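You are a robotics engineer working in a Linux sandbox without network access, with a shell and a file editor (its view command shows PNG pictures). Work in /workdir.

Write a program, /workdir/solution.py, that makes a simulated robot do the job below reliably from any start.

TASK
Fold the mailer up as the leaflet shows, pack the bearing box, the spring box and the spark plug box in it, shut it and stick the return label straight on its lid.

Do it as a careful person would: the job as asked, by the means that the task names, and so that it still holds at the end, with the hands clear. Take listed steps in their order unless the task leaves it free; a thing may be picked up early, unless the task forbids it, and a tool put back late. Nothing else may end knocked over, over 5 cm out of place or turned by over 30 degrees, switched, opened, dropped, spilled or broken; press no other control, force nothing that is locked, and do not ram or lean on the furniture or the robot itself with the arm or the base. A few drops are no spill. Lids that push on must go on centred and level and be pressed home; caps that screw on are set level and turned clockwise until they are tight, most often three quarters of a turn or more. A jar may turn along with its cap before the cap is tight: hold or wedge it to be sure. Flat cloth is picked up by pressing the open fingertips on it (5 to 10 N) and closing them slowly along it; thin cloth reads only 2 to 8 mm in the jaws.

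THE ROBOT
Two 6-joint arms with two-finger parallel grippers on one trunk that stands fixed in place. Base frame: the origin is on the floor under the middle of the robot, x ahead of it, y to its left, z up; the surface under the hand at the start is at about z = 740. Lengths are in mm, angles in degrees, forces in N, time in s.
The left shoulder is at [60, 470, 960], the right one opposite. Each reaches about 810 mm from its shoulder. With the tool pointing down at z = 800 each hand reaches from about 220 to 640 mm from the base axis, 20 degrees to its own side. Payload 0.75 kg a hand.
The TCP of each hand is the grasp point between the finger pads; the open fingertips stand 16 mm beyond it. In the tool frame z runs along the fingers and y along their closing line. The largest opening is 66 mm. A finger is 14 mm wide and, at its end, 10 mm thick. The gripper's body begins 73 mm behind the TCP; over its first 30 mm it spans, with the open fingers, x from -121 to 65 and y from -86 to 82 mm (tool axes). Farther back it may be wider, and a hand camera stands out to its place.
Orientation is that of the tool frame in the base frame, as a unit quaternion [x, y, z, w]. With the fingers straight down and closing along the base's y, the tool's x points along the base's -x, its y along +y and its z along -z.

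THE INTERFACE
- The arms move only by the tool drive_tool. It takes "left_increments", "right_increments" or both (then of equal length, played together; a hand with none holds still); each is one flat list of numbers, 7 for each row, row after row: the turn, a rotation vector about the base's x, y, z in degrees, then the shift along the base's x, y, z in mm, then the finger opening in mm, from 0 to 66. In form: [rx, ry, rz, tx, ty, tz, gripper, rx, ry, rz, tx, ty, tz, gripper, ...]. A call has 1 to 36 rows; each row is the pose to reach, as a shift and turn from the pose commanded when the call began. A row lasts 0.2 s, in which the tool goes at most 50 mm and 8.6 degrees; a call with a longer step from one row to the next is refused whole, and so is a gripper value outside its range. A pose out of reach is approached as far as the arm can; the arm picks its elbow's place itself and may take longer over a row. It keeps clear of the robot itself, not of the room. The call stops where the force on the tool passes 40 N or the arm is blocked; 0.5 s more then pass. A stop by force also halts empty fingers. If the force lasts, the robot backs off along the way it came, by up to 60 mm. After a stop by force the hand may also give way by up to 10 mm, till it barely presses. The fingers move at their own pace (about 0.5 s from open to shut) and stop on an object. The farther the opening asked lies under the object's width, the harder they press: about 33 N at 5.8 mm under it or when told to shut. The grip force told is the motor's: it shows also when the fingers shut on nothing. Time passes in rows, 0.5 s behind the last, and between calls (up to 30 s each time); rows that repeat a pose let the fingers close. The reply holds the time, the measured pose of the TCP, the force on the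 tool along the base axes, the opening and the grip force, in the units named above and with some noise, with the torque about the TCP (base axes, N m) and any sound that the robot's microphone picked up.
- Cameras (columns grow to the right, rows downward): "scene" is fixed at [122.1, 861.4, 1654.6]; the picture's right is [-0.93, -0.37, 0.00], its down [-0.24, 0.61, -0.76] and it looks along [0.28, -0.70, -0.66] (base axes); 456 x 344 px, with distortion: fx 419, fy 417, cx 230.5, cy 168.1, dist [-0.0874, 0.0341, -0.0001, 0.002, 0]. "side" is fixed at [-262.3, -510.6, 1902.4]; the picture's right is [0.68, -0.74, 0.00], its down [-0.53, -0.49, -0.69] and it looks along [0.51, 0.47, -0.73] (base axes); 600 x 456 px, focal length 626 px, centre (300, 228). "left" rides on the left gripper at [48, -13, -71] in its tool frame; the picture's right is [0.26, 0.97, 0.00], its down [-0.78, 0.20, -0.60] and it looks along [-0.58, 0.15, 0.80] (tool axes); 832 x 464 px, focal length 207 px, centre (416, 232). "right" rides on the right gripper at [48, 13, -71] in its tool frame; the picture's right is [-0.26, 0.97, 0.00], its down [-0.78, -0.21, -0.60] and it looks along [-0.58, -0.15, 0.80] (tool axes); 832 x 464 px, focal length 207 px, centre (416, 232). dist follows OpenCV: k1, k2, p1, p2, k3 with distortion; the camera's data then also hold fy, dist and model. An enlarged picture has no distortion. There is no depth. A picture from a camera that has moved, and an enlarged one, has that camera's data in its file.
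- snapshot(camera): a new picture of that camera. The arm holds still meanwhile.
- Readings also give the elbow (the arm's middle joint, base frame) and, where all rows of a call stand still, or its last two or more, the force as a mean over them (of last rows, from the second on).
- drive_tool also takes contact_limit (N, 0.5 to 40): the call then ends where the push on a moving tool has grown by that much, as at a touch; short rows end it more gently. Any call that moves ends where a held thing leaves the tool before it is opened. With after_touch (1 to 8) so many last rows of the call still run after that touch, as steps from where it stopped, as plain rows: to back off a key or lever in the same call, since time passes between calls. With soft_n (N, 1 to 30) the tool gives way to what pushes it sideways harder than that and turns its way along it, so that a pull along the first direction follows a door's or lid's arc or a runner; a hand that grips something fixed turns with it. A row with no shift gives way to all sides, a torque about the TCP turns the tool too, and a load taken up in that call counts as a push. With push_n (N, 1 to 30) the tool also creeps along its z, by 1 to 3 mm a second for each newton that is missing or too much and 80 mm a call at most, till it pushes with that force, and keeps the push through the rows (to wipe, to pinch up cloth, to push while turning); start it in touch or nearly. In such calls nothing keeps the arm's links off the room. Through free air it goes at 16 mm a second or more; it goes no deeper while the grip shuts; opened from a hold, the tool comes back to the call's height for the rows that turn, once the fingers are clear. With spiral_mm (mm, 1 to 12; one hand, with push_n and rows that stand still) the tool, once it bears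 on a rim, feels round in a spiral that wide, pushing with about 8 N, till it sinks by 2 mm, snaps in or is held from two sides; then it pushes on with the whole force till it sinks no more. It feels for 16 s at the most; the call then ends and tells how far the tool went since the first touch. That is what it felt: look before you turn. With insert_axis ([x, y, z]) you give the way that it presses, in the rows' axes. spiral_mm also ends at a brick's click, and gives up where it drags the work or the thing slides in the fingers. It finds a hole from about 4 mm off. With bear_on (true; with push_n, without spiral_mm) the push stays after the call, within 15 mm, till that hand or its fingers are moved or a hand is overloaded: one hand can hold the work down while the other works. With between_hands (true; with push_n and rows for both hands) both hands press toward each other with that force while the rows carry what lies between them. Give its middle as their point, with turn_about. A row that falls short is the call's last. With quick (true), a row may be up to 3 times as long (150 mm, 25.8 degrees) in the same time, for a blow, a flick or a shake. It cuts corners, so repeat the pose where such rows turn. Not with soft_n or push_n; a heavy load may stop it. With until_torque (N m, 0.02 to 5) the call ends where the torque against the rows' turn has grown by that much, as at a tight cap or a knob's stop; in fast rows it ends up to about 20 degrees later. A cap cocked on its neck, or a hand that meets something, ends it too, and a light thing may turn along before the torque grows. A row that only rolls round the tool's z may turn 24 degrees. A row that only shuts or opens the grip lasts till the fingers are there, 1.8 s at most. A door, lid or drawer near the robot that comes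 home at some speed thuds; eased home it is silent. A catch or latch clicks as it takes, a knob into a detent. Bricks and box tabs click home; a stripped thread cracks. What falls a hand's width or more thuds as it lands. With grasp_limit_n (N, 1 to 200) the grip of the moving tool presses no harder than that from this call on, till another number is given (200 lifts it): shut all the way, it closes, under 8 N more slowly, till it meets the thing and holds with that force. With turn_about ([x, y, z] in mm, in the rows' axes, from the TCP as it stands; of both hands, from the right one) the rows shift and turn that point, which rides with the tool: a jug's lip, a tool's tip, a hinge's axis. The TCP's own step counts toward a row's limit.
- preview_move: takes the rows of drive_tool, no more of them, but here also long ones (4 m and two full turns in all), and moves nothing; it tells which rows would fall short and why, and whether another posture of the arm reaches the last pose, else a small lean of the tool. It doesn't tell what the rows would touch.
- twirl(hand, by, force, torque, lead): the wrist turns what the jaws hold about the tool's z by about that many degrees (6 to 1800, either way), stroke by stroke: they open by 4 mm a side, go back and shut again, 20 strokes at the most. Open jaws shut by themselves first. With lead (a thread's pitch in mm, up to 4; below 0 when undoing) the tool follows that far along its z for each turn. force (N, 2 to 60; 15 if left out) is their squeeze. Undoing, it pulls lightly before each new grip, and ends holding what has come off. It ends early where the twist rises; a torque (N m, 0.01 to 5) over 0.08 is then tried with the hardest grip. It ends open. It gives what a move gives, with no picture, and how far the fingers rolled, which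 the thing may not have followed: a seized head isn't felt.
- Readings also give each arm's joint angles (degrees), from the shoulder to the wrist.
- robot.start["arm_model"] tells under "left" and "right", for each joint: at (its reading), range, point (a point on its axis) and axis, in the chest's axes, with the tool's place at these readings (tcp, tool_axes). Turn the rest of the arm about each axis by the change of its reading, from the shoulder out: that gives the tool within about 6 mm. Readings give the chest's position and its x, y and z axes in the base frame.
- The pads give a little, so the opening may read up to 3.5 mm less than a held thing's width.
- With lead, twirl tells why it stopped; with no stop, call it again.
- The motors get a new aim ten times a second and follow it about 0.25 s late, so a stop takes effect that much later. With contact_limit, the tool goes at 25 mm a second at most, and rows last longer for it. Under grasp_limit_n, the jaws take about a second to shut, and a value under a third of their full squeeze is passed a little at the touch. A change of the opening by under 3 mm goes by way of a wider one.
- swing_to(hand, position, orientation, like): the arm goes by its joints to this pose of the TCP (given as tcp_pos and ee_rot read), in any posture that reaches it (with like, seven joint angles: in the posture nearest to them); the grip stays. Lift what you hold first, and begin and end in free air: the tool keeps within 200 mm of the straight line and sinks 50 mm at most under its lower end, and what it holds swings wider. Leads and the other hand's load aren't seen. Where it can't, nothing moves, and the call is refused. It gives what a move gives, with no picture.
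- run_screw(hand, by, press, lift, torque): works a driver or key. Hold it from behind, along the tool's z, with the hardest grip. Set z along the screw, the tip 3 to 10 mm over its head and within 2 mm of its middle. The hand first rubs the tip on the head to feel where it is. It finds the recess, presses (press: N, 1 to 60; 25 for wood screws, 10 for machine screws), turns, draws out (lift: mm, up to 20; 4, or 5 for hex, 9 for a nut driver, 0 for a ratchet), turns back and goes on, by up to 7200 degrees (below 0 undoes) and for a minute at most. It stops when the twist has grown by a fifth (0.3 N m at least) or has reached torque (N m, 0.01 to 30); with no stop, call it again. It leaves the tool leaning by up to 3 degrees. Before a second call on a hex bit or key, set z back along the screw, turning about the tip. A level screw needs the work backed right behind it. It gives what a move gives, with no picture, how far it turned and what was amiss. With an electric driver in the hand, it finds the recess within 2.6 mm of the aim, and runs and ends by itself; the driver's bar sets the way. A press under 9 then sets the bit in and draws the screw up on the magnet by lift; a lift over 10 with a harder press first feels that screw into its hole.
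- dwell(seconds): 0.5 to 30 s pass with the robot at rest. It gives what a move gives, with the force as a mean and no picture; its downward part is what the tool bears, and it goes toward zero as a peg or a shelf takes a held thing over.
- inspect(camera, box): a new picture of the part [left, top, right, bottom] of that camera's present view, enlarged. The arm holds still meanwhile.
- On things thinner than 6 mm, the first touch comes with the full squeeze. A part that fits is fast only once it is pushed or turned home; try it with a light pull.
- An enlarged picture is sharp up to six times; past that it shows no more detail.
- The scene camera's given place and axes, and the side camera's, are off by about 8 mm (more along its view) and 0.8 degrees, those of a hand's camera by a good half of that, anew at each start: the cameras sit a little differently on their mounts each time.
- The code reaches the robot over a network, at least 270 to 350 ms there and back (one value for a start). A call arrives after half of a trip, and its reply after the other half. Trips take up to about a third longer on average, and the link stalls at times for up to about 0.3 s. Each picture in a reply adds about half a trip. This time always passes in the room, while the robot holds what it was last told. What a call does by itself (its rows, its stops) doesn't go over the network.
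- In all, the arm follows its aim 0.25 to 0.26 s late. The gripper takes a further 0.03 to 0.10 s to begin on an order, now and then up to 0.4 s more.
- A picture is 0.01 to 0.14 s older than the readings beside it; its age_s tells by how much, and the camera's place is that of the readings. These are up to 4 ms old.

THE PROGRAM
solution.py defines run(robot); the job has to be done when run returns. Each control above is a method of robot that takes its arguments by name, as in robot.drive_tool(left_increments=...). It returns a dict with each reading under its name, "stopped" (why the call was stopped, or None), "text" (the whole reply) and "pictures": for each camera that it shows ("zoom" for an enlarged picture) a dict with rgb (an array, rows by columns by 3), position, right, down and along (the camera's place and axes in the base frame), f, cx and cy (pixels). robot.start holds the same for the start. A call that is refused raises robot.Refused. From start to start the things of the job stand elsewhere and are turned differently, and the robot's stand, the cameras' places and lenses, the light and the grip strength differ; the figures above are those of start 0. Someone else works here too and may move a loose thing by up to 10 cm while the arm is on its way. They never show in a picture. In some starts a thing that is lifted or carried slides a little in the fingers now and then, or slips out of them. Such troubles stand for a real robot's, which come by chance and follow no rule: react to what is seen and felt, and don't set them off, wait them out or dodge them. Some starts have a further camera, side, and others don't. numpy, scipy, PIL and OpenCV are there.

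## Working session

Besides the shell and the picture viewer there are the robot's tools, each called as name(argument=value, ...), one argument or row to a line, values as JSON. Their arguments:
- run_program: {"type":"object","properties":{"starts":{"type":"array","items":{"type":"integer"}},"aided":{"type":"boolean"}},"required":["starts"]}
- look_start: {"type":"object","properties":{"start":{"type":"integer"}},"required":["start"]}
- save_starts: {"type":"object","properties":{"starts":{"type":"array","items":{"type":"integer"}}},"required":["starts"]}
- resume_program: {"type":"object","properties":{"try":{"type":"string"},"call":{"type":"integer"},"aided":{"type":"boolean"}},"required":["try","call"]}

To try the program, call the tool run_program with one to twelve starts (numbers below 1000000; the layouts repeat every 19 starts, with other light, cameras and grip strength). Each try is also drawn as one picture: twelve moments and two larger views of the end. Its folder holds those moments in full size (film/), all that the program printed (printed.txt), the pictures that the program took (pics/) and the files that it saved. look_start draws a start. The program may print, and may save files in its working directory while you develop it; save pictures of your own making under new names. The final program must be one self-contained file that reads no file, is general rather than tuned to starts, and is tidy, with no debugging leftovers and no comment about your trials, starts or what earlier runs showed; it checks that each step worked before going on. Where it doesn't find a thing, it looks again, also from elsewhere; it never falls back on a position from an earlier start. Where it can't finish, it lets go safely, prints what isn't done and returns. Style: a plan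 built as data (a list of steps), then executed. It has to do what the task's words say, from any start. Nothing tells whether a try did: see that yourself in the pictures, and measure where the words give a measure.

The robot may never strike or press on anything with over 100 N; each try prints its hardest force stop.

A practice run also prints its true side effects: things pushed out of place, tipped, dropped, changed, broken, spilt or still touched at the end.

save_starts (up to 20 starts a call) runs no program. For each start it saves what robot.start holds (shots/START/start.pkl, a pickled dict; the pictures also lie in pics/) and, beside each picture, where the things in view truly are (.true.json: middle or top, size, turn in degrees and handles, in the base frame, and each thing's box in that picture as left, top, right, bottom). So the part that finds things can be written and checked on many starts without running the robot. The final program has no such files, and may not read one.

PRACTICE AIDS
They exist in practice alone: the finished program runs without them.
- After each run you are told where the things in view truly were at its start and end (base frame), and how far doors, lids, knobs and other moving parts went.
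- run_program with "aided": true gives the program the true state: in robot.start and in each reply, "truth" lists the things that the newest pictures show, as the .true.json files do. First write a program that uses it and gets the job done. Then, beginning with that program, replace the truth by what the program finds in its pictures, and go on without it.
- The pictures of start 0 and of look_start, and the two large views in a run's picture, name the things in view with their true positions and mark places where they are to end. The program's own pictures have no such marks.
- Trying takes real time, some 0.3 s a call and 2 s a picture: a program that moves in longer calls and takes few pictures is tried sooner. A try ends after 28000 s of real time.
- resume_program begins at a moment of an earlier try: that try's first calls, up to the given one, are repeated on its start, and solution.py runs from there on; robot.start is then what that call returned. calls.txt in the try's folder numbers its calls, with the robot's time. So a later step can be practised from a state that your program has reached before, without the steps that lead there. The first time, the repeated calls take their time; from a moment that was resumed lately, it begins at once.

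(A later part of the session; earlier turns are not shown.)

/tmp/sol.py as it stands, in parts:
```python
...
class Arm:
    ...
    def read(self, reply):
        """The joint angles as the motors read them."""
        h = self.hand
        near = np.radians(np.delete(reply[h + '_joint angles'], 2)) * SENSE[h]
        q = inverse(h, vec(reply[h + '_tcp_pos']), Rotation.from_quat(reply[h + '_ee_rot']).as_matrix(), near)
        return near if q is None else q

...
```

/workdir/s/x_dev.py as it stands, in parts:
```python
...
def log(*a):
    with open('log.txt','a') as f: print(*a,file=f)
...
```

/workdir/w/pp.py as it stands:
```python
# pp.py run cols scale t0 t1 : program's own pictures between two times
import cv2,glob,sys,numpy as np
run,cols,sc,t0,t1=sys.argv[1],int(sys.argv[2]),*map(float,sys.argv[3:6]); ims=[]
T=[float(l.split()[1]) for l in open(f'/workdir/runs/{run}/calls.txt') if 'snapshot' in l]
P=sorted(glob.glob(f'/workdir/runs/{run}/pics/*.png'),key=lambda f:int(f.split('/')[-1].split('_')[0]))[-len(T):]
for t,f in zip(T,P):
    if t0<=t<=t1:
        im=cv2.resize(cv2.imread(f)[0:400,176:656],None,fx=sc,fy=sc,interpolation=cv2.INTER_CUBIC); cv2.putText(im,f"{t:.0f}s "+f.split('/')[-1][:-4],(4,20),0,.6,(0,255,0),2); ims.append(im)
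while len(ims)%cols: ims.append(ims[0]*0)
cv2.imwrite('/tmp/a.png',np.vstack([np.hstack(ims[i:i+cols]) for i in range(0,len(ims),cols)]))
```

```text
1811 s, pin the label: stopped in row 4 (left hand): the force on the tool passed its limit at 44 N (the readings are from after the stop); the commanded pose is now the measured one
END front=90 back=92 lid=93 tuck=86 lo=90 li=90 lfe=90 lbe=90 lw=90 ro=90 ri=90 rfe=90 rbe=90 rw=96

start 206: the program ran to its end; ended at 1956 s after 634 calls; force stops 1, the hardest at 42 N; side effects: none; picture: runs/086_start206/film.png
truly, at the start (base frame, mm): mailer middle [350.0, -137.0, 741.0], turned -94.0 degrees; bearing box middle [463.0, 213.0, 749.0], turned 100.0 degrees; mailer inside top [354.0, -137.0, 743.0], turned -94.0 degrees; spring box middle [658.0, 266.0, 749.0], turned 122.0 degrees; spark plug box middle [309.0, 340.0, 751.0], turned -133.0 degrees; return label middle [480.0, -356.0, 815.0], turned -91.0 degrees; mailer front wall middle [262.0, -131.0, 741.0], turned to 0.0 degrees (shut 90.0, open 0.0); mailer left inner wall middle [363.0, 67.0, 741.0], turned to 0.0 degrees (shut 90.0, open 0.0); mailer left wall top middle [361.0, 33.0, 741.0], turned to 0.0 degrees (shut 90.0, open 0.0); mailer left front ear middle [271.0, -7.0, 741.0], turned to -0.0 degrees (shut 90.0, open 0.0); mailer right front ear middle [255.0, -256.0, 741.0], turned to -0.0 degrees (shut 90.0, open 0.0); mailer left outer wall middle [358.0, -2.0, 741.0], turned to -0.0 degrees (shut 90.0, open 0.0); mailer right outer wall middle [341.0, -272.0, 741.0], turned to -0.0 degrees (shut 90.0, open 0.0); mailer back wall middle [438.0, -143.0, 741.0], turned to -0.0 degrees (shut 90.0, open 0.0); mailer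 right wall top middle [339.0, -306.0, 741.0], turned to 0.0 degrees (shut 90.0, open 0.0); mailer left back ear middle [444.0, -18.0, 741.0], turned to 0.0 degrees (shut 90.0, open 0.0)
truly, at the end (base frame, mm): mailer inside top [367.0, 18.0, 743.0], turned -88.0 degrees; return label middle [360.0, -4.0, 804.0], turned -88.0 degrees; label feeder middle [523.0, -357.0, 777.0], turned -91.0 degrees; mailer left wall top middle [359.0, 118.0, 804.0], turned to 90.7 degrees (shut 90.0, open 0.0); mailer right wall top middle [367.0, -82.0, 805.0], turned to 89.4 degrees (shut 90.0, open 0.0); mailer left outer wall middle [359.0, 121.0, 773.0], turned to 89.6 degrees (shut 90.0, open 0.0); mailer left lid wing middle [361.0, 108.0, 779.0], turned to 95.0 degrees (shut 90.0, open 0.0); mailer left inner wall middle [359.0, 114.0, 773.0], turned to 88.7 degrees (shut 90.0, open 0.0); mailer right outer wall middle [367.0, -86.0, 773.0], turned to 89.6 degrees (shut 90.0, open 0.0); mailer right inner wall middle [367.0, -79.0, 774.0], turned to 90.0 degrees (shut 90.0, open 0.0); mailer right lid wing middle [368.0, -71.0, 779.0], turned to 97.9 degrees (shut 90.0, open 0.0); mailer lid middle [364.0, 18.0, 802.0], turned to 92.0 degrees (shut 90.0, open 0.0); mailer back wall middle [419.0, 20.0, 773.0], turned to 90.4 degrees (shut 90.0, open 0.0)
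truly, parts that move: mailer front wall turns from 90 (shut) to 0 (open) degrees: 0 at the start, 0 to 146.2 on the way, 90 at the end; mailer left inner wall turns from 90 (shut) to 0 (open) degrees: 0 at the start, -0.5 to 97 on the way, 88.7 at the end; mailer left wall top turns from 90 (shut) to 0 (open) degrees: 0 at the start, -0.5 to 99.6 on the way, 90.7 at the end; mailer left front ear turns from 90 (shut) to 0 (open) degrees: -0 at the start, -22.8 to 152.3 on the way, 89.5 at the end; mailer right front ear turns from 90 (shut) to 0 (open) degrees: -0 at the start, -22.8 to 152.6 on the way, 89.5 at the end; mailer left outer wall turns from 90 (shut) to 0 (open) degrees: -0 at the start, -0 to 90.5 on the way, 89.6 at the end; mailer right outer wall turns from 90 (shut) to 0 (open) degrees: -0 at the start, -0 to 90.5 on the way, 89.6 at the end; mailer back wall turns from 90 (shut) to 0 (open) degrees: -0 at the start, -0 to 148.9 on the way, 90.4 at the end
TRACK 13 [66, 67] True [-0.7 -1.3 -0.2] rfe=-11
TRACK 15 [70, 71] True [-0.6 -1.6 -0.1] rfe=-12
749 s, set the right front ear square again: it does not stay
15 set the right front ear square again tries 2
pin force [-5.8, 5.5, 17.7] [47.3, 38.5, 0.0, 84.0, 33.9, 36.9, -64.3]
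1826 s, pin the label: stopped in row 6 (left hand): the force on the tool passed its limit at 42 N (the readings are from after the stop); the commanded pose is now the measured one
END front=91 back=91 lid=93 tuck=83 lo=90 li=90 lfe=90 lbe=90 lw=93 ro=90 ri=90 rfe=90 rbe=90 rw=96
```

```bash
cd /workdir; sed -n '/== 35/,$p' runs/086_start196/log.txt | cut -c1-210 | head -60; echo; sed -n '/== 35/,$p' runs/086_start204/log.txt | cut -c1-210 | head -50; python3 w/pp.py 086_start196 4 0.7 1790 1900
```

```text
== 35 t1758 stick the label on
        t1765 r[189,-25,137] e[-1,0,-3] F7
        t1772 l[-215,-54,246] e[0,0,1] g66 F5 r[215,-57,242] e[0,-1,-3] g66 F5
    look[146, 147]  [369.7  85.  -89.9] front=89 back=89 lid=94 tuck=84 lo=90 li=90 lfe=90 lbe=90 lw=93 ro=90 ri=90 rfe=90 rbe=90 rw=100  ERR [-0.8  0.3  0. ] 
    label 147 None [469.0, -239.0, 815.0] -91.0 0 place [369.7  65.  -89.9]
        t1781 l[442,326,1070] e[0,0,0] g66 F9 r[440,-329,1066] e[-3,-3,-4] g66 F8
        t1794 r[68,-51,50] e[1,-1,-1] g66 F3
    label 150 [-1.   0.6  0.4] [469.0, -239.0, 815.0] -91.0 0 place [ 467.5 -235.4  -90.8]
        t1800 r[15,-30,-1] e[-1,-3,-1] g4 F21
      t1803 stopped in row 10 (right hand): the held thing left the tool; the commanded pose is now the measured one
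        t1806 r[17,-25,25] e[0,0,0] F2
        t1808 r[411,-319,879] e[1,0,0] g12 F7
        t1816 l[-213,-55,244] e[2,0,-1] g66 F6 r[214,-54,246] e[-1,2,1] g66 F4
    look[151, 152]  [369.6  85.1 -89.8] front=89 back=89 lid=94 tuck=82 lo=90 li=90 lfe=90 lbe=90 lw=94 ro=90 ri=90 rfe=90 rbe=90 rw=100  ERR [-1.   0.4  0.2] 
    label 152 None [351.0, -117.0, 966.0] 62.0 95 place [369.6  65.1 -89.8]
        t1825 l[474,299,1066] e[0,1,0] g66 F11 r[476,-300,1066] e[1,-2,0] g66 F13
        t1834 r[60,-64,52] e[1,-1,1] g66 F13
    label 155 None [582.0, -424.0, 805.0] 16.0 90 place [ 545.3 -328.   -29.5]
        t1835 r[566,-413,867] e[0,-1,1] g66 F4
        t1839 r[566,-413,948] e[0,-1,1] g66 F3
        t1844 l[-214,-53,245] e[1,1,0] g66 F6 r[214,-54,247] e[-1,1,2] g66 F7
    look[156, 157]  [368.7  85.3 -90. ] front=90 back=94 lid=92 tuck=85 lo=90 li=90 lfe=90 lbe=90 lw=94 ro=90 ri=90 rfe=90 rbe=90 rw=100  ERR [-1.8  0.6  0. ] 
    label 157 None [350.0, -112.0, 966.0] 93.0 95 place [368.7  65.3 -90. ]
        t1860 l[65,1,127] e[-1,0,0] F4
        t1865 l[-214,-53,245] e[2,1,0] g66 F6 r[214,-56,244] e[-1,-1,-1] g66 F6
    look[158, 159]  [372.4  31.8 -89.4] front=89 back=94 lid=91 tuck=88 lo=90 li=90 lfe=90 lbe=90 lw=94 ro=90 ri=90 rfe=90 rbe=90 rw=100  ERR [-1.5  0.4 -0.3] 
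        t1874 l[443,272,1070] e[0,1,0] g66 F9 r[444,-272,1069] e[1,-1,-1] g66 F10
        t1882 l[-214,-51,244] e[1,1,-1] g66 F5 r[214,-56,245] e[0,1,0] g66 F6
    look[162, 163]  [373.3  31.8 -89. ] front=89 back=94 lid=90 tuck=88 lo=90 li=90 lfe=90 lbe=90 lw=94 ro=90 ri=90 rfe=90 rbe=90 rw=100  ERR [-0.6  0.4  0. ] 
    label 163 None [351.0, -171.0, 964.0] 24.0 88 place [373.7  11.8 -89. ]
        t1890 l[473,326,1066] e[-1,1,0] g66 F10 r[475,-327,1066] e[0,-2,0] g66 F11
        t1898 l[-214,-50,245] e[2,1,0] g66 F6 r[214,-58,245] e[0,1,0] g66 F7
    look[166, 167]  [373.6  32.  -88.8] front=90 back=90 lid=93 tuck=85 lo=90 li=90 lfe=90 lbe=90 lw=94 ro=90 ri=90 rfe=90 rbe=90 rw=100  ERR [-0.3  0.5  0.2] 
    label 167 None [353.0, -168.0, 964.0] 62.0 89 place [374.   12.  -88.8]
        t1907 l[443,299,1068] e[0,1,-1] g66 F10 r[442,-299,1070] e[-1,-1,0] g66 F10
        t1919 r[63,-55,53] e[-1,0,1] g66 F4
    label 170 None [492.0, -357.0, 740.0] 118.0 180 place [ 532.7 -359.4 -145.8]
        t1924 r[374,-356,905] e[1,-1,0] g66 F8
        t1930 l[-214,-51,244] e[2,0,-1] g66 F7 r[214,-59,245] e[0,0,0] g66 F6
    look[171, 172]  [373.3  31.8 -89.1] front=90 back=89 lid=94 tuck=83 lo=90 li=90 lfe=90 lbe=90 lw=94 ro=90 ri=90 rfe=90 rbe=90 rw=100  ERR [-0.6  0.4 -0.1] 
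    label 172 None [492.0, -357.0, 740.0] 118.0 180 place [373.6  11.8 -89.1]
        t1940 l[475,271,1066] e[0,0,0] g66 F13 r[473,-272,1066] e[-1,-1,-1] g66 F8
        t1949 r[65,-55,53] e[1,0,1] g66 F2
    label 175 None [492.0, -357.0, 740.0] 118.0 180 place [ 484.7 -339.6  -78.2]
        t1954 r[421,-484,907] e[0,1,2] g66 F5
        t1960 l[-215,-51,244] e[0,0,-1] g66 F5 r[215,-57,244] e[0,1,-1] g66 F3
    look[176, 177]  [373.5  31.9 -89. ] front=89 back=90 lid=94 tuck=83 lo=90 li=90 lfe=90 lbe=90 lw=93 ro=90 ri=90 rfe=90 rbe=90 rw=100  ERR [-0.4  0.4  0. ] 
    label 177 None [492.0, -357.0, 740.0] 118.0 180 place [373.9  11.9 -89. ]
        t1969 l[443,325,1069] e[0,-1,0] g66 F8 r[442,-326,1070] e[-1,0,0] g66 F10
        t1981 r[65,-55,53] e[0,0,1] g66 F5
    label 180 None [492.0, -357.0, 740.0] 118.0 180 place [ 479.5 -357.  -152.5]
        t1986 r[322,-335,906] e[0,0,1] g66 F7
        t1992 l[-214,-52,245] e[2,-1,0] g66 F6 r[213,-60,246] e[-1,-1,1] g66 F3
    look[181, 182]  [373.4  31.8 -89. ] front=89 back=90 lid=94 tuck=82 lo=90 li=90 lfe=90 lbe=90 lw=94 ro=90 ri=90 rfe=90 rbe=90 rw=100  ERR [-0.5  0.4  0. ] 
    label 182 None [492.0, -357.0, 740.0] 118.0 180 place [373.8  11.8 -89. ]
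        t2001 l[475,298,1065] e[1,0,-1] g66 F11 r[475,-299,1064] e[1,-1,-2] g66 F12
        t2009 r[65,-55,51] e[0,0,0] g66 F3
    label 185 None [492.0, -357.0, 740.0] 118.0 180 place [ 483.2 -342.6  -63. ]
FAILED the label is not where it was
        t2014 r[459,-499,905] e[-1,1,0] g66 F4

== 35 t1791 stick the label on
        t1799 r[189,-22,140] e[-1,3,0] F7
        t1806 l[-211,-64,246] e[1,0,1] g66 F3 r[215,-45,246] e[-2,0,1] g66 F4
    look[153, 154]  [363.4  24.  -92.7] front=90 back=91 lid=92 tuck=86 lo=90 li=90 lfe=90 lbe=90 lw=93 ro=90 ri=90 rfe=90 rbe=90 rw=96  ERR [-0.  -0.2  0.1] 
    label 154 None [590.0, -357.0, 815.0] -81.0 0 place [362.4   4.  -92.7]
        t1814 l[444,327,1069] e[1,1,0] g66 F9 r[442,-328,1067] e[-1,-2,-2] g66 F9
        t1822 r[69,-48,53] e[0,-2,1] g66 F3
    label 157 [ 0.9 -0.1  0.4] [590.0, -357.0, 815.0] -81.0 0 place [ 594.5 -359.   -81.7]
        t1828 r[15,-25,2] e[-1,2,2] F9
        t1833 r[15,-22,93] e[-1,0,3] F10
        t1840 r[16,-28,44] e[0,-1,-1] F6
        t1846 l[352,29,945] e[3,0,1] g66 F9
    label 158 [ 1.3 -1.3  2.4] [352.0, 4.0, 836.0] -87.0 30 place [360.4   4.1 -90.7]
        t1850 r[16,-26,43] e[0,1,-2] F5
        t1851 l[352,28,946] e[3,-1,2] g66 F6
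    label 159 [ 2.1  0.7 -0.4] [354.0, 4.0, 833.0] -89.0 31 place [360.4   4.1 -90.7]
        t1863 l[-59,10,69] e[1,0,-1] F4
        t1866 r[15,-25,12] e[-1,1,0] F7
        t1869 l[1,22,4] e[1,0,2] F18
      t1871 stopped in row 5 (left hand): the force on the tool passed its limit at 40 N (the readings are from after the stop); the commanded pose is now the measured one
        t1873 r[15,-27,19] e[0,0,0] g10 F1 l[2,22,4] e[0,0,1] F1
        t1876 l[0,22,4] e[0,0,2] F17
        t1881 r[61,-43,98] e[-2,2,-2] g10 F3
        t1883 l[-59,10,63] e[1,0,3] F8
        t1893 l[350,30,944] e[1,0,0] g66 F9
    label 160 [-3.   0.2  5. ] [356.0, 10.0, 804.0] -88.0 2 place [362.4   4.  -92.7]
== 36 t1894 press the label down
        t1904 l[-211,-65,246] e[1,0,1] g66 F6 r[217,-45,246] e[-1,0,1] g66 F4
    look[161, 162]  [362.6  23.9 -92.8] front=90 back=90 lid=94 tuck=86 lo=90 li=90 lfe=90 lbe=90 lw=93 ro=90 ri=90 rfe=90 rbe=90 rw=96  ERR [-0.1 -0.  -0.2] 
        t1918 l[349,30,944] e[0,0,0] g66 F9
    label 163 [-2.9  1.   5.1] [356.0, 10.0, 804.0] -88.0 2 place [361.6   3.9 -92.8]
        t1960 l[-29,-1,71] e[1,-1,1] F4
        t1967 l[349,30,946] e[1,1,2] g66 F4
    label 164 [-2.9 -0.1  5. ] [355.0, 10.0, 804.0] -88.0 2 place [361.6   3.9 -92.8]
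== 37 t1968 press the lid home
        t1979 l[-212,-64,245] e[0,2,0] g66 F6 r[218,-45,250] e[0,-1,5] g66 F2
    look[165, 166]  [362.   23.6 -93. ] front=90 back=91 lid=94 tuck=86 lo=90 li=90 lfe=90 lbe=90 lw=93 ro=90 ri=90 rfe=90 rbe=90 rw=96  ERR [-0.2 -0.5 -0. ] 
        t1991 l[-33,-14,127] e[-1,0,0] F5
        t1995 l[-211,-66,244] e[1,0,-1] g66 F6 r[219,-45,248] e[1,-2,3] g66 F4
    look[167, 168]  [351.9  23.9 -90.4] front=90 back=91 lid=93 tuck=86 lo=90 li=90 lfe=90 lbe=90 lw=93 ro=90 ri=90 rfe=90 rbe=90 rw=96  ERR [-0.4 -0.1  0.2] 
        t2003 l[442,326,1069] e[0,0,-1] g66 F9 r[443,-327,1069] e[0,-1,0] g66 F10
```

View /tmp/a.png

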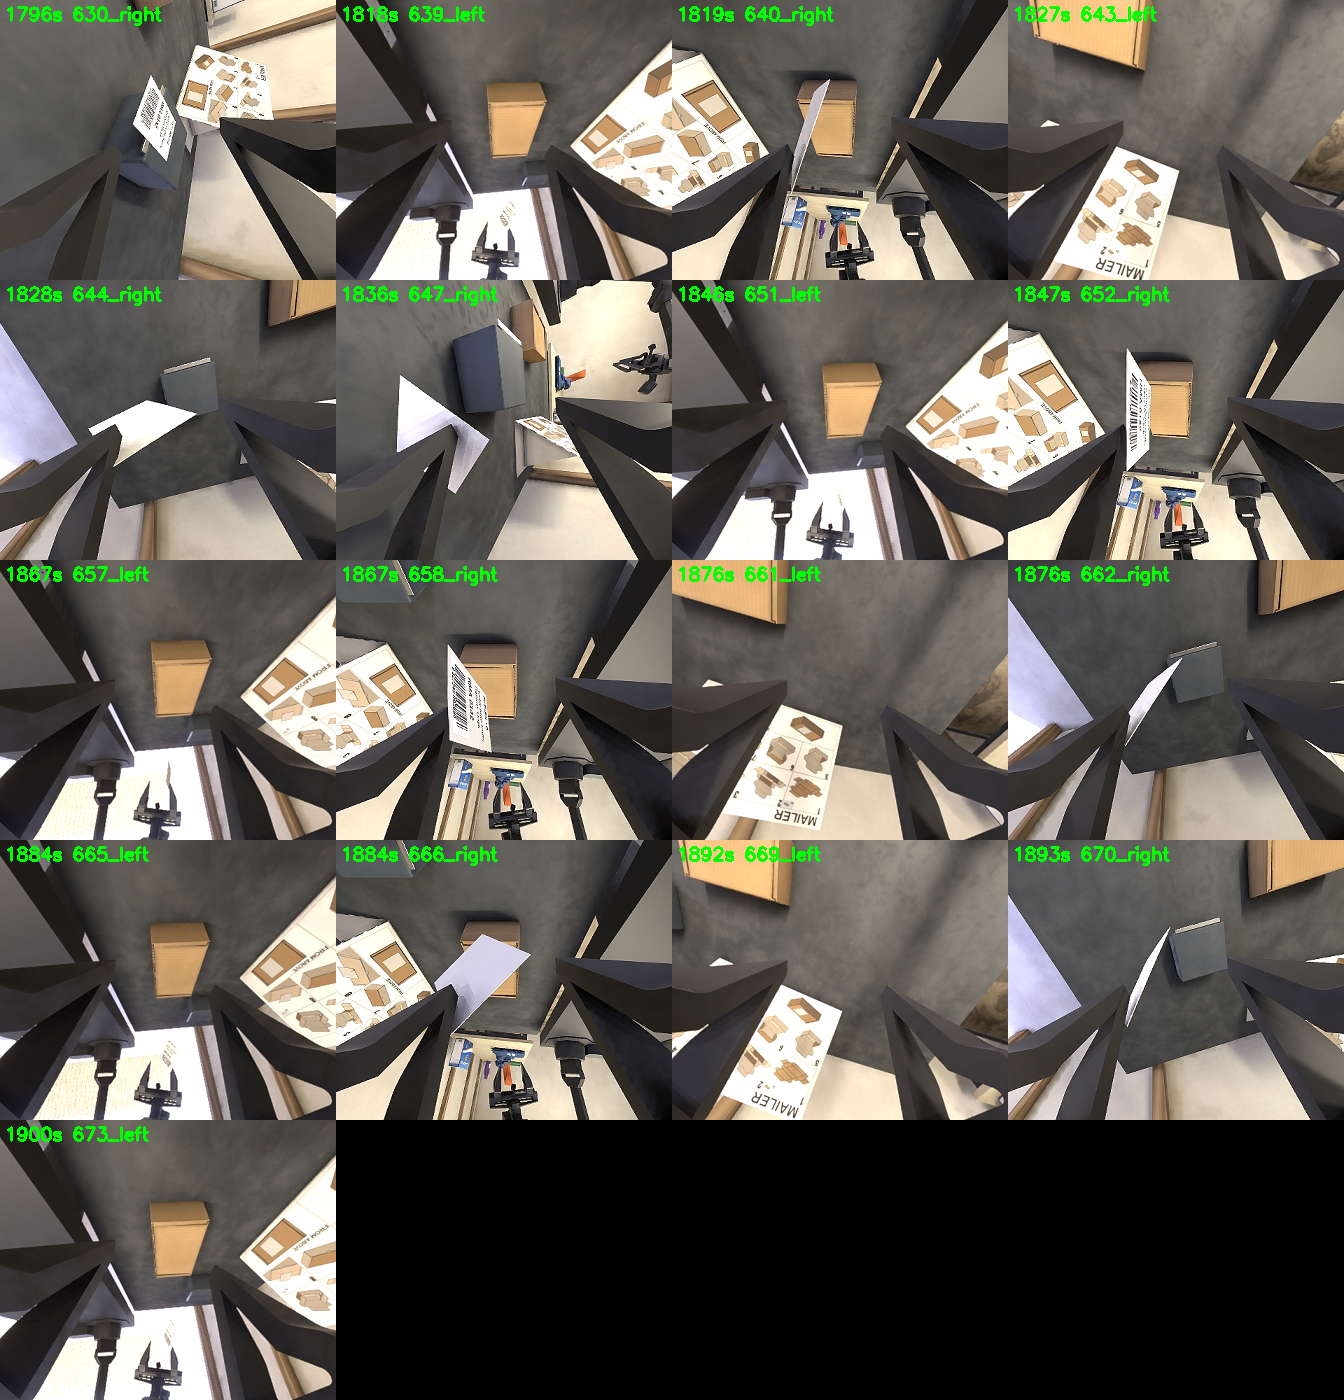

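```bash
cd /workdir; python3 - <<'EOF'
import glob,re
for f in sorted(glob.glob('runs/0[78]*/log.txt')):
    L=open(f).read().split('\n')
    for i,l in enumerate(L):
        m=re.match(r'\s+t\d+ r\[(-?\d+),(-[23]\d),(-?\d)\] (e\S+)( g\d+)? F(\d+)',l)
        if m and L[i-1].strip().startswith('label'):
            print(f[5:-8].replace('_start',':'),L[i-1].split(']')[0].split('[')[1],'|',m[1],m[2],m[3],m[4],m[5] or '','F'+m[6],'|',L[i+1].strip()[:45])
EOF
```

```text
070:20 0.3 1.4 0.4 | 16 -26 4 e[0,1,4]  F13 | t1628 r[16,-22,90] e[0,0,0] F10
070:21  0.1 -0.3  0.4 | 15 -27 3 e[-1,0,3]  F10 | t1723 r[17,-22,90] e[1,0,0] F6
070:24 -1.   1.2  0.5 | 16 -27 4 e[0,0,4]  F14 | t1980 r[16,-22,90] e[0,0,0] F9
070:26 -0.9  0.2  0.2 | 15 -27 4 e[-1,0,4]  F19 | t1807 r[15,-22,89] e[-1,0,-1] F8
070:29 -2.9  1.9  0.3 | 14 -26 4 e[-2,1,4]  F12 | t1717 r[15,-22,90] e[-1,0,0] F7
070:30  1.5 -1.8  0.2 | 17 -27 3 e[1,0,3]  F14 | t1745 r[15,-22,91] e[-1,0,1] F7
070:32 -1.1 -0.1  0.  | 15 -28 4 e[-1,-1,4]  F17 | t1648 r[16,-22,90] e[0,0,0] F7
073:38 -0.2  0.6  0.3 | 13 -29 3 e[-3,-2,3]  F14 | t1711 r[15,-23,90] e[-1,-1,0] F8
073:41 -0.4  1.1  0.5 | 17 -25 4 e[1,2,4]  F14 | t1772 r[15,-23,91] e[-1,-1,1] F7
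073:43 -1.5  0.7  0.6 | 16 -27 4 e[0,0,4]  F18 | t1842 r[16,-22,90] e[0,0,0] F8
073:44 -0.4  0.2  0.1 | 14 -28 3 e[-2,-1,3]  F17 | t1709 r[17,-23,89] e[1,-1,-1] F6
073:47 -1.3  1.5  0.6 | 16 -25 5 e[0,2,5]  F14 | t1664 r[15,-22,90] e[-1,0,0] F7
073:50  0.   0.2 -0.1 | 15 -28 4 e[-1,-1,4]  F16 | t1774 r[16,-22,90] e[0,0,0] F7
073:52 0.6 0.1 0.2 | 15 -25 3 e[-1,2,3]  F12 | t1876 r[15,-23,92] e[-1,-1,2] F9
073:53 -1.8  1.7  0.1 | 14 -28 4 e[-2,-1,4]  F18 | t1786 r[17,-22,88] e[1,0,-2] F8
073:54 -0.6 -0.2  0.4 | 15 -27 4 e[-1,0,4]  F18 | t1815 r[15,-23,89] e[-1,-1,-1] F7
073:55 -0.8  0.1  0.1 | 15 -27 4 e[-1,0,4]  F12 | t1616 r[15,-22,88] e[-1,0,-2] F7
073:56  0.2 -0.4  0.3 | 16 -27 4 e[0,0,4]  F15 | t1734 r[16,-22,91] e[0,0,1] F5
077:120 -0.4 -0.   0.2 | 14 -29 3 e[-2,-2,3]  F16 | t2081 r[17,-21,90] e[1,1,0] F7
077:121 -0.4  0.1  0.3 | 15 -27 3 e[-1,0,3]  F19 | t2045 r[15,-22,90] e[-1,0,0] F5
077:122  3.2 -0.1 -2.4 | 15 -29 1 e[-1,-2,1]  F19 | t2068 r[15,-24,88] e[-1,-2,-2] F7
077:123 -2.   0.9  0.4 | 15 -26 4 e[-1,1,4]  F16 | t1954 r[15,-22,90] e[-1,0,0] F9
077:124 -3.4  3.3  0.2 | 14 -26 6 e[-2,1,6]  F12 | t2212 r[15,-23,90] e[-1,-1,0] F8
077:125  1.5 -1.9  0.6 | 17 -26 2 e[1,1,2]  F8 | t2081 r[16,-22,91] e[0,0,1] F7
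077:126 -1.8  1.1  0.4 | 18 -28 -3 e[2,-1,-3]  g8 F12 | t1966 r[17,-23,88] e[1,-1,-2] F7
077:127 -0.4 -0.9 -0.  | 15 -28 3 e[-1,-1,3]  F15 | t2019 r[15,-22,89] e[-1,0,-1] F8
077:128  0.9 -0.6  0.  | 16 -26 3 e[0,1,3]  F14 | t2087 r[15,-23,92] e[-1,-1,2] F9
077:129 -0.6  1.8  0.1 | 14 -27 5 e[-2,0,5]  F13 | t2020 r[17,-22,89] e[1,0,-1] F8
077:130  0.1 -0.3  0.5 | 15 -28 4 e[-1,-1,4]  F15 | t2099 r[16,-23,90] e[0,-1,0] F7
077:131  0.8 -0.5  0.1 | 14 -28 2 e[-2,-1,2]  F10 | t1966 r[16,-22,89] e[0,0,-1] F9
078:11  1.4 -1.3  0.7 | 17 -27 3 e[1,0,3]  F11 | t111 r[16,-22,92] e[0,0,2] F7
078:125  1.9 -1.5  0.4 | 17 -26 2 e[1,1,2]  F11 | t111 r[16,-21,91] e[0,1,1] F7
078:144  0.7 -1.   0.4 | 17 -27 3 e[1,0,3]  F12 | t109 r[16,-22,91] e[0,0,1] F8
078:30  1.4 -1.8  0.4 | 17 -27 2 e[1,0,2]  F10 | t110 r[16,-23,91] e[0,-1,1] F6
078:49  1.4 -1.5  0.4 | 18 -27 3 e[2,0,3]  F13 | t107 r[15,-22,91] e[-1,0,1] F6
078:68  1.7 -0.9  0.1 | 17 -26 3 e[1,1,3]  F10 | t110 r[16,-23,91] e[0,-1,1] F7
079:125  1.6 -1.4  0.4 | 17 -26 3 e[1,1,3]  F10 | t110 r[16,-22,91] e[0,0,1] F7
079:144  1.1 -1.8  0.3 | 17 -26 3 e[1,1,3]  F11 | t109 r[16,-22,92] e[0,0,2] F8
079:30  1.5 -1.6  0.3 | 17 -27 2 e[1,0,2]  F13 | t109 r[16,-22,91] e[0,0,1] F6
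079:49  1.1 -1.8  0.5 | 17 -27 2 e[1,0,2]  F15 | t106 r[15,-21,90] e[-1,1,0] F5
080:11  1.3 -1.   0.5 | 17 -27 3 e[1,0,3]  F11 | t111 r[15,-22,92] e[-1,0,2] F8
080:125  1.5 -1.4  0.4 | 17 -26 2 e[1,1,2]  F10 | t112 r[16,-22,91] e[0,0,1] F7
080:30  1.5 -1.6  0.3 | 17 -27 2 e[1,0,2]  F13 | t111 r[16,-23,91] e[0,-1,1] F6
080:49  1.2 -0.8  0.6 | 18 -26 3 e[2,1,3]  F13 | t107 r[15,-21,90] e[-1,1,0] F6
080:68  1.2 -1.   0.3 | 16 -26 3 e[0,1,3]  F13 | t112 r[16,-22,91] e[0,0,1] F8
081:132  0.8 -0.4  0.4 | 16 -28 2 e[0,-1,2]  F21 | t1875 r[17,-23,87] e[1,-1,-3] F5
081:133 -0.8  0.9  0.1 | 13 -28 4 e[-3,-1,4]  F12 | t1950 r[16,-23,89] e[0,-1,-1] F8
081:134 0.5 2.2 0.5 | 15 -26 4 e[-1,1,4]  F13 | t1795 r[15,-22,90] e[-1,0,0] F9
081:135  0.7 -1.1  0.3 | 16 -27 2 e[0,0,2]  F9 | t1835 r[16,-22,91] e[0,0,1] F8
081:136 -0.4  1.1  0.3 | 16 -25 4 e[0,2,4]  F14 | t1882 r[16,-23,88] e[0,-1,-2] F5
081:137 -1.6  1.1  0.5 | 15 -25 4 e[-1,2,4]  F16 | t1744 r[17,-21,91] e[1,1,1] F7
081:138 -1.3  1.4  0.5 | 15 -27 4 e[-1,0,4]  F17 | t1944 r[17,-23,90] e[1,-1,0] F7
081:139 -1.8  1.6 -0.1 | 16 -30 -1 e[0,-3,-1]  g7 F11 | t1940 r[16,-21,90] e[0,1,0] F7
081:140 -0.7  0.1  0.2 | 14 -27 4 e[-2,0,4]  F18 | t1895 r[16,-22,90] e[0,0,0] F7
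081:142 -1.9  0.5  0.2 | 15 -27 4 e[-1,0,4]  F16 | t1775 r[16,-22,90] e[0,0,0] F7
081:143 -3.6  2.9  0.1 | 14 -26 5 e[-2,1,5]  F11 | t1747 r[15,-22,89] e[-1,0,-1] F9
086:195 -1.1  1.1  0.6 | 15 -27 4 e[-1,0,4]  F16 | t1826 r[16,-22,90] e[0,0,0] F8
086:196 -1.   0.6  0.4 | 15 -30 -1 e[-1,-3,-1]  g4 F21 | t1803 stopped in row 10 (right hand): the hel
086:197 0.4 0.6 0.3 | 15 -28 3 e[-1,-1,3]  F16 | t1872 r[16,-22,90] e[0,0,0] F7
086:198  0.8 -1.   0.3 | 16 -26 4 e[0,1,4]  F18 | t1810 r[16,-21,90] e[0,1,0] F7
086:199 -1.9  1.4  0.2 | 16 -27 0 e[0,0,0]  g6 F8 | t1684 r[15,-22,90] e[-1,0,0] F6
086:200 -4.9  3.9  0.4 | 13 -26 5 e[-3,1,5]  F12 | t2191 r[13,-23,88] e[-3,-1,-2] F6
086:201  1.4 -1.3  0.5 | 17 -26 3 e[1,1,3]  F14 | t1823 r[15,-22,88] e[-1,0,-2] F5
086:202 -1.3  0.4  0.2 | 13 -28 4 e[-3,-1,4]  F14 | t1804 r[16,-23,89] e[0,-1,-1] F5
086:203 -0.5 -0.8  0.  | 15 -28 4 e[-1,-1,4]  F14 | t1697 r[16,-22,88] e[0,0,-2] F6
086:204  0.9 -0.1  0.4 | 15 -25 2 e[-1,2,2]  F9 | t1833 r[15,-22,93] e[-1,0,3] F10
086:205 -1.1  1.4  0.1 | 15 -27 4 e[-1,0,4]  F11 | t1770 r[18,-21,89] e[2,1,-1] F8
086:206  0.3 -0.2  0.4 | 15 -27 3 e[-1,0,3]  F14 | t1785 r[16,-22,89] e[0,0,-1] F7
```

```bash
cd /workdir; ls; ls s old | head -80; cat s/f_label.py
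```

```text
__pycache__
old
pics
runs
s
shots
solution.py
start0
w
old:
s_061
s_062
s_063
s_064
s_066
s_069
s_072
s_073
s_074
s_076
s_085
solution_074.py
solution_076.py
solution_085.py
x_run.py
x_steps.py

s:
a_geo.py
b_bot.py
c_see.py
c_watch.py
d_fold.py
e_pack.py
f_label.py
g_job.py
x_dev.py
x_dry.py


# ---------------------------------------------------------------- the label

LID_TOP, JAW_SLOPE, HOVER = 65.0, 21.0, 45.0


class Labelling(Shutting):
    """Poses on the label are in its frame: y from the free end, which is gripped, toward the end on the feeder."""

    label_grip = None

    def label_key(self, shift=(0, 0, 0), grip=0, back=0, **how):
        askew, camera = self.label_grip
        body = polar(askew - 90, JAW_SLOPE)
        return Key(vec(min(askew * 0.4, 16), -27, 0) + shift + body * back, aim(body, polar(askew) * camera), grip, **how)

    def label_spot(self):
        return self.mailer.moved(20, z=LID_TOP)

    def label_room(self, grip):
        """How much room the right arm has to peel and lay the label with this grip."""
        self.label_grip, room = grip, [15]
        keys = [self.label_key(Z * 30, back=60), self.label_key(), self.label_key(Z * 90)]
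        for place in self.label, self.label_spot().moved(z=10):
            p, R = place.out(keys[0].p), place.R @ keys[0].R
            room += [max((self.m.arms['right'].ease(place, keys, q) for q in postures('right', p - R[:, 2] * TIP, R)), default=-1)]
            room += [distance(place.out(key.p) + gripper_points(26) @ R.T, [PLATFORM]) - 10 for key in keys]
        return min(room) - abs(grip[0] - 30) / 20 - (grip[1] > 0)

    def sight_label(self, views, place, body=LABEL, slack=25):
        """Shift and turn of the label from this place, or None if the pictures do not show it there."""
        x, y, z = place.out(body).mean(0)
        rough, score = search(views, 'paper', z, [body], [grown(body, 15)], ((x - slack, x + slack), (y - slack, y + slack)),
                              place.yaw + np.arange(-slack, slack + 1, 3), 2)
        found, seen = measure(views, 'paper', body, rough.moved(z=place.origin[2] - TABLE))
        return vec(*place.into(found.origin)[:2], wrap(found.yaw - place.yaw)) if score > 0.3 and seen > 0.3 else None

    def from_above(self):
        x, y, _ = self.label_spot().origin
        return self.shoot_from(left=(min(x, 400), max(y, -10), LID_TOP + 235, -90, (x, y)))

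    def touch_lid(self, place, keys):
        """Swing the shut left hand in to the first key and play the rest; it leans more where the mailer is far off."""
        upright, leaning = ([Key(keys[0].p, aim(lean(*tilt), -X), 0, swing=True), *keys[1:]] for tilt in ((-15, 0), (-32, -15)))
        self.go(place, left=upright if self.m.can('left', place, upright) else leaning)

    def stroke_lid(self, x, way):
        """Draw the lid this way under one fingertip; where the lid can go no farther, the whole mailer follows."""
        p, pull = vec(x, 0, LID_TOP + 2), unit(way) * 5 - Z * 10
        self.touch_lid(self.mailer, [Key(p + Z * 60), Key(p + Z * 10), Key(p, rows=2), Key(p, push=-Z * 10, rows=3),
                                     Key(push=pull, rows=2), Key(p + way, push=pull, rows=int(np.linalg.norm(way) / 5) + 3),
                                     Key(rows=3), Key(p + way + Z * 60)])

    def draw_back(self):
        """If the shut mailer has been moved far from its place, draw it back; a label in the jaws waits over the feeder."""
        way = self.mailer.into(self.station('tray').origin)
        if np.linalg.norm(way) > 40:
            if self.loads:
                self.go(self.label, True, right=[self.label_key((0, 5, 90), swing=True)])
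            self.stroke_lid(0, way)
            self.mailer = self.mailer.moved(*way[:2] * 0.9)
            self.look()

    def peel_label(self):
        """Find the label from above and check it from near by; the check is waived once it keeps being found in one place."""
        before = self.label
        self.find_label(self.overview()[1:])
        sure = self.tries > 1 and np.linalg.norm(self.label.origin - before.origin) < 5
        self.label_grip = max(itertools.product(range(0, 76, 5), (-1, 1)), key=self.label_room)
        key = self.label_key
        self.go(self.label, right=[key((0, 0, 30), 66, 60, swing=True)])
        miss = self.sight_label(self.shoot('right'), self.label)
        if not sure and (miss is None or abs(miss).max() > 12):
            raise Failed('the label is not where it was')
        self.go(self.label, right=[key((0, 0, 0), 26, 30), key((0, -3, 0), 26, rows=4), key(rows=5), key(rows=2)])
        self.go(self.label, True, right=[key((0, 0, 8), rows=3), key((0, 3, 25), rows=5), key((0, 8, 50), rows=6), key((0, 5, 90), rows=6)])
        self.loads['right'] = 'label'

    def aim_label(self):
        """Hold the label over the lid and see how it sits in the jaws; tells the frame that will put it on its spot.

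        Gripped aslant, the label turns and creeps a little as it flattens out.
        """
        key, spot = self.label_key, self.label_spot().moved(y=-2, yaw=2)
        pivot, axis = key().p, polar(self.label_grip[0])
        hanging = (LABEL - pivot) @ turn(-axis * JAW_SLOPE).T + pivot
        self.go(spot, True, right=[key((0, 0, 90), swing=True), key((0, 0, HOVER))])
        aimed = spot
        for _ in range(3):
            views = self.from_above()
            self.check_mailer(views)
            miss = self.sight_label(views, spot.moved(z=HOVER), hanging, 40)
            if miss is None:
                del self.loads['right']
                raise Failed('the label is not between the jaws')
            if abs(miss[:2]).max() < 4 and abs(miss[2]) < 1.3:
                break
            aimed = aimed.moved(yaw=-miss[2]).moved(*-miss[:2])
            self.go(aimed, True, right=[key((0, 0, HOVER), rows=4)])
        return aimed

    def slip_off(self, aimed):
        """The left hand pins the label's far end while the right lets go; after a stop it pins again, more lightly."""
        key = self.label_key
        way = [key((0, 1, 16), 10, rows=3), key((0, 1, 16), 10, 10, rows=5), key((0, 1, 8), 10, 32, rows=6),
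               key((0, 1, 8), 10, 54, rows=4), key((0, 0, 80), 10, 54)]
        for force in (15, 12, 9):
            try:
                self.go(self.label_spot(), left=[Key((0, 22, 20)), Key((0, 22, 2), rows=3), Key(push=-Z * force, rows=5)])
                return self.go(aimed, right=way)
            except Failed as why:
                print(f'{self.m.reply["time"]:.0f} s, pin the label: {why}')
                p = aimed.into(self.m.arms['right'].tips()[0])
                way = way[np.argmin([np.linalg.norm(mark.p - p) for mark in way]):]
        raise Failed('the right hand does not come off the label')

    def lay_label(self):
        key, spot, aimed = self.label_key, self.label_spot(), self.aim_label()
        self.go(spot, True, left=[Key((-60, 10, 70), aim(lean(-30, 0), -X), 0, swing=True)])
        self.go(aimed, True, right=[key((0, 3, 28), rows=3), key((0, 1, 12), rows=6)])
        self.slip_off(aimed)
        self.go(spot, left=[Key(rows=3), Key((0, 22, 15)), Key((-60, 10, 60))])
        self.label_on_lid()
        del self.loads['right']

    def stick_label(self):
        if self.sight_label(self.views, self.label_spot()) is None or self.loads:
            self.draw_back()
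            if not self.loads:
                self.peel_label()
            self.lay_label()

    def label_on_lid(self):
        miss = self.sight_label(self.from_above(), self.label_spot())
        if miss is None:
            raise Failed('the label is not on the lid')
        return miss

    def press_label(self):
        """Dab the label down all over, and see that it lies straight."""
        push, keys = (0, -2, -7), [Key((0, 30, 60))]
        for y, x in [*itertools.product((30, 15, 0, -15, -30), (0, -24, 24)), (-44, -20)]:
            keys += [Key((x, y, 14)), Key((x, y, 2), rows=2), Key(push=push, rows=2), Key(push=push, rows=1), Key((x, y, 14), rows=2)]
        self.touch_lid(self.label_spot().moved(*self.label_on_lid()), [*keys, Key((-30, 0, 70))])
        askew = self.label_on_lid()[2]
        if abs(askew) > 5:
            raise Failed(f'the label lies {abs(askew):.0f} degrees askew')

    def press_home(self):
        """Draw the lid up to the front wall, beside the label, and see that it is down."""
        self.stroke_lid(-32, -Y * 14)
        self.look()
        if self.angles['back'] + self.angles['lid'] < 172:
            raise Failed('the lid stands open')
```

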